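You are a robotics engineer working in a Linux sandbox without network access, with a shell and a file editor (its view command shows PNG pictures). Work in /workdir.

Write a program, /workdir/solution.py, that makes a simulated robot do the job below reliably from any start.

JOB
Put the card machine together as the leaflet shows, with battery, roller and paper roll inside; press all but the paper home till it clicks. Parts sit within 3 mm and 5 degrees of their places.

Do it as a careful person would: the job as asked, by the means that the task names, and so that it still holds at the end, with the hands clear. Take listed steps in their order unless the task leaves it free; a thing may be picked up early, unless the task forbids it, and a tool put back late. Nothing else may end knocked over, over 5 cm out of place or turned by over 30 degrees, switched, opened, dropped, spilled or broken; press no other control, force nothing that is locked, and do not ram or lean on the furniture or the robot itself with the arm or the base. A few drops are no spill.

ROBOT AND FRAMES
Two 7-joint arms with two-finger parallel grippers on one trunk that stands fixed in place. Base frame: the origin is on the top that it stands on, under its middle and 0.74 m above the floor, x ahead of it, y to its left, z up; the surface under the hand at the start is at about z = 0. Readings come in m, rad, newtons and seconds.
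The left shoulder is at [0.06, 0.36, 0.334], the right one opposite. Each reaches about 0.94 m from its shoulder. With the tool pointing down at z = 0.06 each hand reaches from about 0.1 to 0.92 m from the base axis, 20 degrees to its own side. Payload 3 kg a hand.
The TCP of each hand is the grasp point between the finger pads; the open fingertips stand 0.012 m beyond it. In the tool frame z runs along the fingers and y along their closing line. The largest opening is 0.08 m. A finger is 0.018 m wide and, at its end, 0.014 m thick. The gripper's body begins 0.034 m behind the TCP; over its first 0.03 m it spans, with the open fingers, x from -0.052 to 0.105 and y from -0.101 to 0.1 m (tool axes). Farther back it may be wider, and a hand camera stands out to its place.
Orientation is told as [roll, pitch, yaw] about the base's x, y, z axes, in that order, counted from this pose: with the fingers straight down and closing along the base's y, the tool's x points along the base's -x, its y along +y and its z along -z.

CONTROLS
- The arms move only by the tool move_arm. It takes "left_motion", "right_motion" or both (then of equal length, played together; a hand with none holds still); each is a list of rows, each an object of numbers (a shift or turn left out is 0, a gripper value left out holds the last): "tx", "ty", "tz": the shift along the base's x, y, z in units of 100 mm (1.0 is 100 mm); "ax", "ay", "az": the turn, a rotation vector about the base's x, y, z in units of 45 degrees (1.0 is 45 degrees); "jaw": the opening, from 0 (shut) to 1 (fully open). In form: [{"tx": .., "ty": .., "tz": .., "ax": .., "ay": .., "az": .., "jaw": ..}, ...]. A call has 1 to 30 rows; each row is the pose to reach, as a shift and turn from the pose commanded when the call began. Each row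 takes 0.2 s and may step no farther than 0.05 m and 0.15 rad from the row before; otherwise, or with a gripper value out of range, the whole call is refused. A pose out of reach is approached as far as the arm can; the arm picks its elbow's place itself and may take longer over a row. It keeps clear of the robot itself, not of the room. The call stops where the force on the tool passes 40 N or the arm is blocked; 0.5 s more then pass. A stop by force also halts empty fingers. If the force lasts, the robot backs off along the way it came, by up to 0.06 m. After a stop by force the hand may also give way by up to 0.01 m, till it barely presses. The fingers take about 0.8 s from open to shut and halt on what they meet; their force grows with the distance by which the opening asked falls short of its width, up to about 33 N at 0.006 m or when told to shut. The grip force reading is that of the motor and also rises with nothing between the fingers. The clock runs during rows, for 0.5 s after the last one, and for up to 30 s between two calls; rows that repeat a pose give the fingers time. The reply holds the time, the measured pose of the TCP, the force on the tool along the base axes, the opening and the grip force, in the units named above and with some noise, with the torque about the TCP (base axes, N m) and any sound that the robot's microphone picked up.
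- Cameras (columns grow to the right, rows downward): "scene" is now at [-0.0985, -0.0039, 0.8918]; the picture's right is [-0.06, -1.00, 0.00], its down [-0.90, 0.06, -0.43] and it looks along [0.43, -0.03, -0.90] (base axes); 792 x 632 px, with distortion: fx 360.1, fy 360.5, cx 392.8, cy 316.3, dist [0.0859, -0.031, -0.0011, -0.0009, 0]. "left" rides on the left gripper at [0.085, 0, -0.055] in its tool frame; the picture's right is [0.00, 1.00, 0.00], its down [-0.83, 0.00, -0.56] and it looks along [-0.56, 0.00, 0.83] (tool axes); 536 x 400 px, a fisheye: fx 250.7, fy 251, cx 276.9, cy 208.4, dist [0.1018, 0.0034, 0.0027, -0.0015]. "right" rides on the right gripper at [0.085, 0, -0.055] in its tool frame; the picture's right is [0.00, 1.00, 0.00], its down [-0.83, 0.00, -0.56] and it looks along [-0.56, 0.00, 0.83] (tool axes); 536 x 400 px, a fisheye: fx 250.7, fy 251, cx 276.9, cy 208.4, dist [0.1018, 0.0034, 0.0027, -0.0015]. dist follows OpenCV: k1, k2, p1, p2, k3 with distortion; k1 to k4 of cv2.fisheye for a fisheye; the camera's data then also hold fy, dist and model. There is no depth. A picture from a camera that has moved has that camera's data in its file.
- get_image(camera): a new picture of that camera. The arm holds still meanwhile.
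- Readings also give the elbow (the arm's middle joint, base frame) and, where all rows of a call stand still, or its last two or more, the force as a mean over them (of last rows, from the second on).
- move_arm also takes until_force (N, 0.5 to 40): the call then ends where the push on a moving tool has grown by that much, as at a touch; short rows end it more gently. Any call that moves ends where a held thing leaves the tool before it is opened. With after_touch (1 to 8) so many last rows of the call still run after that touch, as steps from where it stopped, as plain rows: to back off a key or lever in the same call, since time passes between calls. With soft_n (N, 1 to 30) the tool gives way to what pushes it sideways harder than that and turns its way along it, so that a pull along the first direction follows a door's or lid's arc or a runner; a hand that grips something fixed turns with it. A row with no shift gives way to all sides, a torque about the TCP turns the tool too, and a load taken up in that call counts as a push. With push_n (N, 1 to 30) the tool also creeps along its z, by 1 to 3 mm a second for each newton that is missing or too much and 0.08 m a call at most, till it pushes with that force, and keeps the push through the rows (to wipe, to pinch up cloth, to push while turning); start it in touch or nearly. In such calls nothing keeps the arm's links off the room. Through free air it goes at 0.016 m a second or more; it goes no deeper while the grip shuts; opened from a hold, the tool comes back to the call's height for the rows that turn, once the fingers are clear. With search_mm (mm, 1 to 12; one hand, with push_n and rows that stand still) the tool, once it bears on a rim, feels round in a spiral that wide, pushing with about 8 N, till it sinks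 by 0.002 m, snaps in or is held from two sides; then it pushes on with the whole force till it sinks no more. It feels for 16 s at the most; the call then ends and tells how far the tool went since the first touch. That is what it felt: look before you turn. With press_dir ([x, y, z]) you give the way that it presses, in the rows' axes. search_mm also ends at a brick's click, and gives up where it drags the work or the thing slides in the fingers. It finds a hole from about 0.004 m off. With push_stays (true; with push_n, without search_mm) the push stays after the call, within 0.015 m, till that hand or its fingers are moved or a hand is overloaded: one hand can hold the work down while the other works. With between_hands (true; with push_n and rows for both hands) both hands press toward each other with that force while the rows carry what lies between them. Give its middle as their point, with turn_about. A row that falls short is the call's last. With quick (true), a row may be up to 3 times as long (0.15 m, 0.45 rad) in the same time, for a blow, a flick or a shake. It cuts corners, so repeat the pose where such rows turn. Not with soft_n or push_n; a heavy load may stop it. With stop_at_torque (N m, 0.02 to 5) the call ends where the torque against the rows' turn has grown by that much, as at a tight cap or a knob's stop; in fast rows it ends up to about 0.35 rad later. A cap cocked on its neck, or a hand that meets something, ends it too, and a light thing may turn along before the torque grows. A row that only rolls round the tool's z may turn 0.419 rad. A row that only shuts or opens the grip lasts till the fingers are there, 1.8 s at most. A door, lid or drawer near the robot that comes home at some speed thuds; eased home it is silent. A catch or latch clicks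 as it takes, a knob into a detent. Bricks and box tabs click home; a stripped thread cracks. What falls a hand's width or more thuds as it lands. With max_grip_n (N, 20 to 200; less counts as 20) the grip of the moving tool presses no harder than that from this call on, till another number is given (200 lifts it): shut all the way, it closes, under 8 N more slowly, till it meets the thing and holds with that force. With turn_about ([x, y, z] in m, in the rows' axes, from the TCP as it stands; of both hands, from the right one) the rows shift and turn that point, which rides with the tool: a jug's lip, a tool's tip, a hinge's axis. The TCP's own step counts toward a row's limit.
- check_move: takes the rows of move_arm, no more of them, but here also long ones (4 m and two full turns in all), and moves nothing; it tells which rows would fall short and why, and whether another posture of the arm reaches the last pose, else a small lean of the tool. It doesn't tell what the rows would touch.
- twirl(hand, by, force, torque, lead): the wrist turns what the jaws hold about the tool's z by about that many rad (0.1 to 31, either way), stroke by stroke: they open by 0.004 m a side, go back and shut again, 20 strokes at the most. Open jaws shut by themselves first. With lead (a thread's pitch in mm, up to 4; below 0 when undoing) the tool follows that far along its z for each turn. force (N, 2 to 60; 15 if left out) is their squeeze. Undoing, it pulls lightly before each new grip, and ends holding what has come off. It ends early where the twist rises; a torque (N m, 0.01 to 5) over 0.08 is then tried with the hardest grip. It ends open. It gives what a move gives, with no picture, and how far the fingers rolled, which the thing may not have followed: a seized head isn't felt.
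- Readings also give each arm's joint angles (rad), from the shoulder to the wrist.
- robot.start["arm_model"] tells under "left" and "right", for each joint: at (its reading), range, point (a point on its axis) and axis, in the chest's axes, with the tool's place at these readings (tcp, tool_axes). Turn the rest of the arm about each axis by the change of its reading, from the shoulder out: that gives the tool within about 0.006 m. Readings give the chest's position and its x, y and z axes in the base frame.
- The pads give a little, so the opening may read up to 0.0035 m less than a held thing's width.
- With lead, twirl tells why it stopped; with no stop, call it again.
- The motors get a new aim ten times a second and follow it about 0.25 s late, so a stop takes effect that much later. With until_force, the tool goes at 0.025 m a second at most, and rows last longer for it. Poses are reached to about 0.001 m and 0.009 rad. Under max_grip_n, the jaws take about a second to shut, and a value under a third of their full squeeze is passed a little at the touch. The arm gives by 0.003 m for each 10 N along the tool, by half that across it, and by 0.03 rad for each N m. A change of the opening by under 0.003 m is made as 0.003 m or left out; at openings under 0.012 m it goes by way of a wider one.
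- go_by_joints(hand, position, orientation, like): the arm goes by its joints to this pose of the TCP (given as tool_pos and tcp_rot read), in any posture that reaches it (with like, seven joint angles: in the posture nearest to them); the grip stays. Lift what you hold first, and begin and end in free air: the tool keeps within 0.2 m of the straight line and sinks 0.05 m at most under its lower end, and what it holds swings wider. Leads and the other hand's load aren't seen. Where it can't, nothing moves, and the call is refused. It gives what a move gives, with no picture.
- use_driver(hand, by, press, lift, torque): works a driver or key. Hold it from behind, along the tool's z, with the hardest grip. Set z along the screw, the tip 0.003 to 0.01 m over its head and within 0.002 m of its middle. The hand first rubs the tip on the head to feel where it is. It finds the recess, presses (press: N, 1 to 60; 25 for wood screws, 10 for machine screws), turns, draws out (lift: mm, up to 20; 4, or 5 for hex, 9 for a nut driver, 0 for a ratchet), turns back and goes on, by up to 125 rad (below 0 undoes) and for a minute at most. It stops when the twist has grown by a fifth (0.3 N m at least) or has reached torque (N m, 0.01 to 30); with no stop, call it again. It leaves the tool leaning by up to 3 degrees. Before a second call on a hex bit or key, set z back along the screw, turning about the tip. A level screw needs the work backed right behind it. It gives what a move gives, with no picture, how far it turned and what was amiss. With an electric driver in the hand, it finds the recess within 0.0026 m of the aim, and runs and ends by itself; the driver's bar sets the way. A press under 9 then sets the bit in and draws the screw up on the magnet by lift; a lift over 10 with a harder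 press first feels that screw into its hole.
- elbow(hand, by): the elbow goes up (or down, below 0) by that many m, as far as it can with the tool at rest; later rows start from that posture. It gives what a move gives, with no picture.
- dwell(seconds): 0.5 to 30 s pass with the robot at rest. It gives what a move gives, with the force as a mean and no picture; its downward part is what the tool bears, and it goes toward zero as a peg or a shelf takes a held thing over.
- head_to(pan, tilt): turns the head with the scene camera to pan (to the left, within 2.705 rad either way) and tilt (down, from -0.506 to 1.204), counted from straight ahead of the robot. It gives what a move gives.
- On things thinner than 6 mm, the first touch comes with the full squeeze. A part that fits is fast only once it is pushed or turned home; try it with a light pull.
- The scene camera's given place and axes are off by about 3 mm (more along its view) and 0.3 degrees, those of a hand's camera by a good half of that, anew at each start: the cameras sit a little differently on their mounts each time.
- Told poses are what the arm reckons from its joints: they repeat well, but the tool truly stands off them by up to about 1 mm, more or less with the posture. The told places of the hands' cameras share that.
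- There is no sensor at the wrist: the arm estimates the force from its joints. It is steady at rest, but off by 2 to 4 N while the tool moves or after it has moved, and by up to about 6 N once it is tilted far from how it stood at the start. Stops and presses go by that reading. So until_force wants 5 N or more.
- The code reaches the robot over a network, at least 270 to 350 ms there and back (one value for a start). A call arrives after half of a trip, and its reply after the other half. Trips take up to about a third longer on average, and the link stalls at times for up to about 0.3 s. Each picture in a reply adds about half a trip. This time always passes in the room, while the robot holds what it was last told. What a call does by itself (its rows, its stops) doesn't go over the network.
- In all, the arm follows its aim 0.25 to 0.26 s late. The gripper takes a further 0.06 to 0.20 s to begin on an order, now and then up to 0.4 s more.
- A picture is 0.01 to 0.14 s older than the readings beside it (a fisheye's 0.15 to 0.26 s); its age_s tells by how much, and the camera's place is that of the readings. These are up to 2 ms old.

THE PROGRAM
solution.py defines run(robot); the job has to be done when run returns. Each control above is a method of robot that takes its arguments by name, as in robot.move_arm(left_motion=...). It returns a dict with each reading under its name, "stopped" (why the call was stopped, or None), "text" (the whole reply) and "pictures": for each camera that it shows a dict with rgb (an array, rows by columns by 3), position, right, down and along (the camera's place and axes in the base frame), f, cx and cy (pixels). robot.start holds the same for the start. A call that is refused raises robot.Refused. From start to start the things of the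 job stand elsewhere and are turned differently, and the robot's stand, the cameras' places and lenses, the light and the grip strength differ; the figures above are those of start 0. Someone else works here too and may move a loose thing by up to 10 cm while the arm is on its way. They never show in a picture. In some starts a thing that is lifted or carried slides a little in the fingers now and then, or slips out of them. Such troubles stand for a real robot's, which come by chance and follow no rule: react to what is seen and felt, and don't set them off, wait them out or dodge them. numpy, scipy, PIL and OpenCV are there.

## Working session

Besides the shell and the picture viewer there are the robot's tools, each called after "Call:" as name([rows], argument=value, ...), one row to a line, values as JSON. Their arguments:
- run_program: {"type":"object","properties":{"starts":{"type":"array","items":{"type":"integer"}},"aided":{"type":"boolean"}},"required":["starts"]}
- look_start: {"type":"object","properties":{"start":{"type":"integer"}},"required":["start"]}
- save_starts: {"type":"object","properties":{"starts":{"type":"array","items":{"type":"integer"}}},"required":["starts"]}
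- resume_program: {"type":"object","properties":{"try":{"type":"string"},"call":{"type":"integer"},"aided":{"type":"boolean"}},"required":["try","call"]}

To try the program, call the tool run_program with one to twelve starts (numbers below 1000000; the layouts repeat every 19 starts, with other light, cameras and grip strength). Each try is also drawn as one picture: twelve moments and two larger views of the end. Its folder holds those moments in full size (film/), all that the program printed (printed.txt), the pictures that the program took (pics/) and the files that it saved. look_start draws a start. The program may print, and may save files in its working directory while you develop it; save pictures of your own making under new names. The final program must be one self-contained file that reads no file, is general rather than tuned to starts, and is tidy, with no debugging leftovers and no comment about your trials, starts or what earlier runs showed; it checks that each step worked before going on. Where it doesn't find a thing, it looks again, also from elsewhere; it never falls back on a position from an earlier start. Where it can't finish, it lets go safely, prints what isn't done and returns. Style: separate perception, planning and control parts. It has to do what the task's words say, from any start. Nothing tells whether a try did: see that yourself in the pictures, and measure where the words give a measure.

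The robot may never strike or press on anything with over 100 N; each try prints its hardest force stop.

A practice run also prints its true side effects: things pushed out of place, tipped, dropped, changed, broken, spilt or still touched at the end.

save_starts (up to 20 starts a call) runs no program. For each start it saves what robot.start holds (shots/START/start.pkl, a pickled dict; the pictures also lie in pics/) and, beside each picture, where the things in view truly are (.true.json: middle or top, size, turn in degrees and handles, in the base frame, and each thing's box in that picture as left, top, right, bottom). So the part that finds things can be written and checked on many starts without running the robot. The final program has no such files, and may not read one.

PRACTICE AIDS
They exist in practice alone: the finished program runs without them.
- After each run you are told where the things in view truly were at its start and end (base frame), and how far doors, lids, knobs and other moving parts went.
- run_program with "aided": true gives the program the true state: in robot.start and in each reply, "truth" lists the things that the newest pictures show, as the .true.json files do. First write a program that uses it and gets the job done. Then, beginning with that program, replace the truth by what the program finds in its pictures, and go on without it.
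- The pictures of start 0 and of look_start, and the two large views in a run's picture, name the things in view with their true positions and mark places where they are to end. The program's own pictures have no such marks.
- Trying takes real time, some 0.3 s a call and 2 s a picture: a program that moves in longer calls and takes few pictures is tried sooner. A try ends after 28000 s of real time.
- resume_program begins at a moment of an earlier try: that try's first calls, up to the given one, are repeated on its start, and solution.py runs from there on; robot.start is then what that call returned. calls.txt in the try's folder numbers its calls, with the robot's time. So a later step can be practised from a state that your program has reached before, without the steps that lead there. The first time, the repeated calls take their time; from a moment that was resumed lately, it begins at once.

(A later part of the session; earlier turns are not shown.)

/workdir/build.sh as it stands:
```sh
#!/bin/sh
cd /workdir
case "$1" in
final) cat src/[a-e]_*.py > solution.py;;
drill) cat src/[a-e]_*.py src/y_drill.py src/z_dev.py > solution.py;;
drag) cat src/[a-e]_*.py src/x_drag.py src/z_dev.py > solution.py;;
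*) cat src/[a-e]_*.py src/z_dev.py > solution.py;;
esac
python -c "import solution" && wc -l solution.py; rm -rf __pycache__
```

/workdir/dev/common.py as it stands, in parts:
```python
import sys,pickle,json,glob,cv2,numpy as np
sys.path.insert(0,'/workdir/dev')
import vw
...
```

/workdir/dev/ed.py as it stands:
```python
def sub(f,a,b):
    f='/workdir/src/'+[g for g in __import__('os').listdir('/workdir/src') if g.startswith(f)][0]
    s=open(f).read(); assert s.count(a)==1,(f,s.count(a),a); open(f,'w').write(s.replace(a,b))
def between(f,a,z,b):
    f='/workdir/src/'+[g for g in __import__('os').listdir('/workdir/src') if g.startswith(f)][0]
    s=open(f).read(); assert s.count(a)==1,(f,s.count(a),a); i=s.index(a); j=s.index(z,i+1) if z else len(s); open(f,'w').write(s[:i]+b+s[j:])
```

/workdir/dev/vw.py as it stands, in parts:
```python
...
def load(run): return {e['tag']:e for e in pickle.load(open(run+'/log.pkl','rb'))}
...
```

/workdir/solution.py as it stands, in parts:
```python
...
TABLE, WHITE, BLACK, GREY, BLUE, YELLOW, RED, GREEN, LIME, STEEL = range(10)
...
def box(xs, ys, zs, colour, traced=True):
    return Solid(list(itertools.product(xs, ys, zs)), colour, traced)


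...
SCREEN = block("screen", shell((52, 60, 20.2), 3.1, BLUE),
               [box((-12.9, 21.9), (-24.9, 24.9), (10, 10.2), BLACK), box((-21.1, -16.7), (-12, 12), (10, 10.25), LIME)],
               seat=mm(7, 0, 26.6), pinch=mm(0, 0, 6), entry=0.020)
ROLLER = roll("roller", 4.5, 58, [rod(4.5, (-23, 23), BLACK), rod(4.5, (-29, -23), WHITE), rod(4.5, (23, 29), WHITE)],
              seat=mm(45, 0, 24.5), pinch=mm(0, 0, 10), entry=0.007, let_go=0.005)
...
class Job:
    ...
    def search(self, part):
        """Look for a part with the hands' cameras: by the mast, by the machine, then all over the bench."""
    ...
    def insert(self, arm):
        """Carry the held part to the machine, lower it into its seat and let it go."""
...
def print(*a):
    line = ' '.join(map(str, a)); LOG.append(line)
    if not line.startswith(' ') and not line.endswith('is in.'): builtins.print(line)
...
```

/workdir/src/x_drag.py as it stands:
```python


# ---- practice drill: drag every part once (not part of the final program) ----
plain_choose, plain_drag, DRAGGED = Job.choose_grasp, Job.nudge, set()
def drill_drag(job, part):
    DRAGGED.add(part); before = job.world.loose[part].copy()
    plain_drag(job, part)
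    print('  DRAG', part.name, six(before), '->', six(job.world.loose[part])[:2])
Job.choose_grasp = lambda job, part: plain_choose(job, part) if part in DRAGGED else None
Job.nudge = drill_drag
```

Call:
run_program(starts=[100,101,102,103,104,105,106,107,108,109,110,111])

```text
start 100: the program ran to its end; ended at 740 s after 282 calls; force stops 0; side effects: none; picture: runs/018_start100/film.png
truly, at the start (base frame, m): thermal paper roll middle [0.418, -0.045, 0.015], turned -146.0 degrees; card machine battery middle [0.1, 0.103, 0.006], turned -45.0 degrees; card machine keypad middle [0.185, 0.259, 0.011], turned -46.0 degrees; card machine screen middle [0.306, 0.281, 0.01], turned 135.0 degrees; printer roller middle [0.444, 0.117, 0.004], turned -15.0 degrees; printer cover middle [0.312, -0.252, 0.02], turned 159.0 degrees; privacy shield middle [0.138, -0.082, 0.022], turned 73.0 degrees; leaflet middle [0.614, -0.026, 0.133], turned -92.0 degrees
truly, at the end (base frame, m): card machine keypad middle [0.215, 0.05, 0.027], turned -90.0 degrees; card machine screen middle [0.278, 0.05, 0.026], turned -90.0 degrees; printer cover middle [0.334, 0.05, 0.036], turned -90.0 degrees; privacy shield middle [0.219, 0.05, 0.038], turned -90.0 degrees
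The roller: the fingers did not close on it squarely.
The card machine is together.
cpu 205 calls 282

start 101: the program ran to its end; ended at 850 s after 313 calls; force stops 0; side effects: none; picture: runs/018_start101/film.png
truly, at the start (base frame, m): thermal paper roll middle [0.181, -0.062, 0.015], turned -80.0 degrees; card machine battery middle [0.497, 0.028, 0.006], turned -74.0 degrees; card machine keypad middle [0.402, 0.269, 0.011], turned -123.0 degrees; card machine screen middle [0.145, 0.173, 0.01], turned -7.0 degrees; printer roller middle [0.497, -0.075, 0.004], turned -114.0 degrees; printer cover middle [0.385, -0.218, 0.02], turned 31.0 degrees; privacy shield middle [0.188, -0.218, 0.022], turned -106.0 degrees; leaflet middle [0.649, -0.073, 0.133], turned -90.0 degrees; card machine body middle [0.321, 0.05, 0.017], turned -90.0 degrees
truly, at the end (base frame, m): card machine keypad middle [0.265, 0.05, 0.027], turned -90.0 degrees; card machine screen middle [0.328, 0.05, 0.026], turned -90.0 degrees; printer cover middle [0.384, 0.05, 0.036], turned -90.0 degrees; privacy shield middle [0.269, 0.05, 0.038], turned -90.0 degrees
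The battery: it slipped out of the fingers.
The battery: it has slid too far in the fingers.
The printer cover: it slipped out of the fingers.
The privacy shield: it slipped out of the fingers.
The card machine is together.
cpu 302 calls 313

start 102: the program ran to its end; ended at 773 s after 293 calls; force stops 0; side effects: none; picture: runs/018_start102/film.png
truly, at the start (base frame, m): thermal paper roll middle [0.351, 0.186, 0.015], turned -63.0 degrees; card machine battery middle [0.163, 0.192, 0.006], turned 134.0 degrees; card machine keypad middle [0.265, 0.266, 0.011], turned 97.0 degrees; card machine screen middle [0.499, 0.208, 0.01], turned 17.0 degrees; printer roller middle [0.262, 0.134, 0.008], turned -86.0 degrees; printer cover middle [0.156, -0.06, 0.02], turned 100.0 degrees; privacy shield middle [0.138, -0.184, 0.022], turned -49.0 degrees; leaflet middle [0.663, -0.05, 0.133], turned -89.0 degrees; card machine body middle [0.321, 0.05, 0.017], turned -90.0 degrees
truly, at the end (base frame, m): card machine keypad middle [0.265, 0.05, 0.027], turned -90.0 degrees; card machine screen middle [0.328, 0.05, 0.026], turned -90.0 degrees; printer cover middle [0.384, 0.05, 0.036], turned -90.0 degrees; privacy shield middle [0.269, 0.05, 0.038], turned -90.0 degrees
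The roller: the fingers did not close on it squarely.
The card machine is together.
cpu 225 calls 293

start 103: the program ran to its end; ended at 793 s after 300 calls; force stops 0; side effects: none; picture: runs/018_start103/film.png
truly, at the start (base frame, m): thermal paper roll middle [0.089, -0.051, 0.015], turned -28.0 degrees; card machine battery middle [0.422, 0.122, 0.006], turned -17.0 degrees; card machine keypad middle [0.272, 0.286, 0.011], turned 134.0 degrees; card machine screen middle [0.397, 0.249, 0.01], turned -36.0 degrees; printer roller middle [0.355, 0.031, 0.004], turned -1.0 degrees; printer cover middle [0.409, -0.211, 0.02], turned -160.0 degrees; privacy shield middle [0.379, -0.11, 0.022], turned -158.0 degrees; leaflet middle [0.594, 0.055, 0.133], turned -82.0 degrees; card machine body middle [0.271, 0.1, 0.017], turned -90.0 degrees
truly, at the end (base frame, m): thermal paper roll middle [0.342, 0.101, 0.035], turned -90.0 degrees; card machine keypad middle [0.216, 0.101, 0.027], turned -90.0 degrees; card machine screen middle [0.279, 0.101, 0.026], turned -90.0 degrees; printer roller middle [0.317, 0.101, 0.025], turned 90.0 degrees; printer cover middle [0.335, 0.101, 0.036], turned -90.0 degrees; privacy shield middle [0.22, 0.101, 0.038], turned -90.0 degrees
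The card machine is together.
cpu 217 calls 300

start 104: the program ran to its end; ended at 586 s after 230 calls; force stops 0; side effects: none; picture: runs/018_start104/film.png
truly, at the start (base frame, m): thermal paper roll middle [0.163, -0.102, 0.015], turned -66.0 degrees; card machine battery middle [0.499, 0.193, 0.006], turned -165.0 degrees; card machine keypad middle [0.323, 0.23, 0.011], turned -177.0 degrees; card machine screen middle [0.401, 0.064, 0.01], turned 167.0 degrees; printer roller middle [0.273, 0.073, 0.004], turned -158.0 degrees; printer cover middle [0.464, -0.173, 0.02], turned -81.0 degrees; privacy shield middle [0.316, -0.311, 0.022], turned -165.0 degrees; leaflet middle [0.646, -0.091, 0.133], turned -92.0 degrees; card machine body middle [0.321, -0.05, 0.017], turned -90.0 degrees
truly, at the end (base frame, m): card machine keypad middle [0.266, -0.051, 0.027], turned -90.0 degrees; card machine screen middle [0.329, -0.051, 0.026], turned -90.0 degrees; printer cover middle [0.385, -0.051, 0.036], turned -90.0 degrees; privacy shield middle [0.27, -0.051, 0.038], turned -90.0 degrees
The card machine is together.
cpu 169 calls 230

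start 105: the program ran to its end; ended at 634 s after 244 calls; force stops 0; side effects: none; picture: runs/018_start105/film.png
truly, at the start (base frame, m): thermal paper roll middle [0.138, -0.23, 0.015], turned 25.0 degrees; card machine battery middle [0.288, 0.049, 0.006], turned -90.0 degrees; card machine keypad middle [0.477, -0.04, 0.011], turned -37.0 degrees; card machine screen middle [0.386, 0.112, 0.01], turned -150.0 degrees; printer roller middle [0.211, -0.22, 0.004], turned 43.0 degrees; printer cover middle [0.467, -0.233, 0.02], turned -82.0 degrees; privacy shield middle [0.456, -0.364, 0.022], turned -39.0 degrees; leaflet middle [0.649, -0.233, 0.133], turned -90.0 degrees; card machine body middle [0.321, -0.1, 0.017], turned -90.0 degrees
truly, at the end (base frame, m): thermal paper roll middle [0.393, -0.1, 0.035], turned -90.0 degrees; card machine keypad middle [0.265, -0.101, 0.027], turned -90.0 degrees; card machine screen middle [0.328, -0.101, 0.026], turned -90.0 degrees; printer cover middle [0.384, -0.101, 0.036], turned -90.0 degrees; privacy shield middle [0.269, -0.101, 0.038], turned -90.0 degrees; wall charger pack middle [0.398, 0.915, 0.053], turned -87.0 degrees
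The card machine is together.
cpu 190 calls 244

start 106: the program ran to its end; ended at 912 s after 331 calls; force stops 0; side effects: none; picture: runs/018_start106/film.png
truly, at the start (base frame, m): thermal paper roll middle [0.183, -0.256, 0.015], turned -14.0 degrees; card machine battery middle [0.087, -0.019, 0.006], turned 149.0 degrees; card machine keypad middle [0.089, 0.214, 0.011], turned -63.0 degrees; card machine screen middle [0.367, 0.134, 0.01], turned -20.0 degrees; printer roller middle [0.109, 0.023, 0.004], turned -173.0 degrees; printer cover middle [0.373, -0.289, 0.02], turned 48.0 degrees; privacy shield middle [0.416, -0.143, 0.022], turned 19.0 degrees; leaflet middle [0.581, 0.057, 0.133], turned -90.0 degrees
truly, at the end (base frame, m): card machine keypad middle [0.215, 0.0, 0.027], turned -90.0 degrees; card machine screen middle [0.278, 0.0, 0.026], turned -90.0 degrees; printer cover middle [0.334, 0.001, 0.036], turned -90.0 degrees; privacy shield middle [0.219, 0.0, 0.038], turned -90.0 degrees
The battery: it slipped out of the fingers.
The keypad: it slipped out of the fingers.
The card machine is together.
cpu 295 calls 331

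start 107: the program ran to its end; ended at 599 s after 231 calls; force stops 1, the hardest at 40 N; side effects: none; picture: runs/018_start107/film.png
truly, at the start (base frame, m): thermal paper roll middle [0.445, -0.135, 0.015], turned 99.0 degrees; card machine battery middle [0.344, 0.243, 0.006], turned 74.0 degrees; card machine keypad middle [0.43, 0.091, 0.011], turned 18.0 degrees; card machine screen middle [0.285, 0.138, 0.01], turned 178.0 degrees; printer roller middle [0.526, -0.279, 0.004], turned -45.0 degrees; printer cover middle [0.291, -0.335, 0.02], turned -38.0 degrees; privacy shield middle [0.078, -0.161, 0.022], turned -39.0 degrees; leaflet middle [0.591, 0.065, 0.133], turned -91.0 degrees
truly, at the end (base frame, m): card machine keypad middle [0.215, 0.0, 0.027], turned -90.0 degrees; card machine screen middle [0.278, 0.0, 0.026], turned -90.0 degrees; printer cover middle [0.334, 0.0, 0.036], turned -90.0 degrees; privacy shield middle [0.219, 0.0, 0.038], turned -90.0 degrees
The card machine is together.
cpu 171 calls 231

start 108: the program ran to its end; ended at 720 s after 269 calls; force stops 0; side effects: none; picture: runs/018_start108/film.png
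truly, at the start (base frame, m): thermal paper roll middle [0.299, 0.256, 0.015], turned -122.0 degrees; card machine battery middle [0.13, 0.123, 0.006], turned 110.0 degrees; card machine keypad middle [0.49, 0.08, 0.011], turned -55.0 degrees; card machine screen middle [0.207, 0.229, 0.01], turned -80.0 degrees; printer roller middle [0.313, -0.184, 0.004], turned 78.0 degrees; printer cover middle [0.131, -0.189, 0.02], turned -158.0 degrees; privacy shield middle [0.54, -0.177, 0.022], turned -50.0 degrees; leaflet middle [0.666, 0.115, 0.133], turned -92.0 degrees; card machine body middle [0.321, 0.05, 0.017], turned -90.0 degrees
truly, at the end (base frame, m): card machine keypad middle [0.265, 0.05, 0.027], turned -90.0 degrees; card machine screen middle [0.328, 0.05, 0.026], turned -90.0 degrees; printer cover middle [0.384, 0.05, 0.036], turned -90.0 degrees; privacy shield middle [0.269, 0.05, 0.038], turned -90.0 degrees
The printer cover: the fingers did not close on it squarely.
The card machine is together.
cpu 203 calls 269

start 109: the program ran to its end; ended at 678 s after 262 calls; force stops 0; side effects: none; picture: runs/018_start109/film.png
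truly, at the start (base frame, m): thermal paper roll middle [0.169, -0.038, 0.015], turned -94.0 degrees; card machine battery middle [0.471, -0.086, 0.006], turned 154.0 degrees; card machine keypad middle [0.294, 0.176, 0.011], turned 38.0 degrees; card machine screen middle [0.37, 0.067, 0.01], turned -75.0 degrees; printer roller middle [0.394, -0.433, 0.004], turned -57.0 degrees; printer cover middle [0.45, -0.317, 0.02], turned -113.0 degrees; privacy shield middle [0.154, -0.232, 0.022], turned -109.0 degrees; leaflet middle [0.646, -0.103, 0.133], turned -86.0 degrees; card machine body middle [0.321, -0.1, 0.017], turned -90.0 degrees
truly, at the end (base frame, m): card machine keypad middle [0.265, -0.1, 0.027], turned -90.0 degrees; card machine screen middle [0.328, -0.1, 0.026], turned -90.0 degrees; printer cover middle [0.384, -0.1, 0.036], turned -90.0 degrees; privacy shield middle [0.269, -0.1, 0.038], turned -90.0 degrees; wall charger pack middle [0.398, 0.915, 0.053], turned -87.0 degrees
The keypad: the fingers did not close on it squarely.
The card machine is together.
cpu 220 calls 262

start 110: the program ran to its end; ended at 722 s after 269 calls; force stops 0; side effects: none; picture: runs/018_start110/film.png
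truly, at the start (base frame, m): thermal paper roll middle [0.21, -0.297, 0.015], turned 86.0 degrees; card machine battery middle [0.125, -0.052, 0.006], turned -143.0 degrees; card machine keypad middle [0.256, 0.206, 0.011], turned 110.0 degrees; card machine screen middle [0.403, 0.236, 0.01], turned 72.0 degrees; printer roller middle [0.439, -0.148, 0.004], turned -153.0 degrees; printer cover middle [0.254, -0.188, 0.02], turned -79.0 degrees; privacy shield middle [0.452, -0.225, 0.022], turned 36.0 degrees; leaflet middle [0.613, 0.114, 0.133], turned -99.0 degrees; card machine body middle [0.321, 0.05, 0.017], turned -90.0 degrees
truly, at the end (base frame, m): card machine keypad middle [0.266, 0.05, 0.027], turned -90.0 degrees; card machine screen middle [0.329, 0.05, 0.026], turned -90.0 degrees; printer cover middle [0.385, 0.05, 0.036], turned -90.0 degrees; privacy shield middle [0.27, 0.05, 0.038], turned -90.0 degrees
The battery: it slipped out of the fingers.
The screen: it slipped out of the fingers.
The card machine is together.
cpu 227 calls 269

start 111: the program ran to its end; ended at 652 s after 249 calls; force stops 0; side effects: none; picture: runs/018_start111/film.png
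truly, at the start (base frame, m): thermal paper roll middle [0.101, -0.213, 0.015], turned 30.0 degrees; card machine battery middle [0.271, 0.172, 0.006], turned -154.0 degrees; card machine keypad middle [0.232, 0.297, 0.011], turned 166.0 degrees; card machine screen middle [0.379, 0.195, 0.01], turned -1.0 degrees; printer roller middle [0.46, -0.275, 0.004], turned 91.0 degrees; printer cover middle [0.444, 0.042, 0.02], turned -108.0 degrees; privacy shield middle [0.322, -0.244, 0.022], turned 51.0 degrees; leaflet middle [0.611, 0.051, 0.133], turned -91.0 degrees; card machine body middle [0.271, 0.0, 0.017], turned -90.0 degrees
truly, at the end (base frame, m): card machine keypad middle [0.216, 0.0, 0.027], turned -90.0 degrees; card machine screen middle [0.279, 0.0, 0.026], turned -90.0 degrees; printer cover middle [0.335, 0.0, 0.036], turned -90.0 degrees; privacy shield middle [0.22, 0.0, 0.038], turned -90.0 degrees
The card machine is together.
cpu 185 calls 249
```

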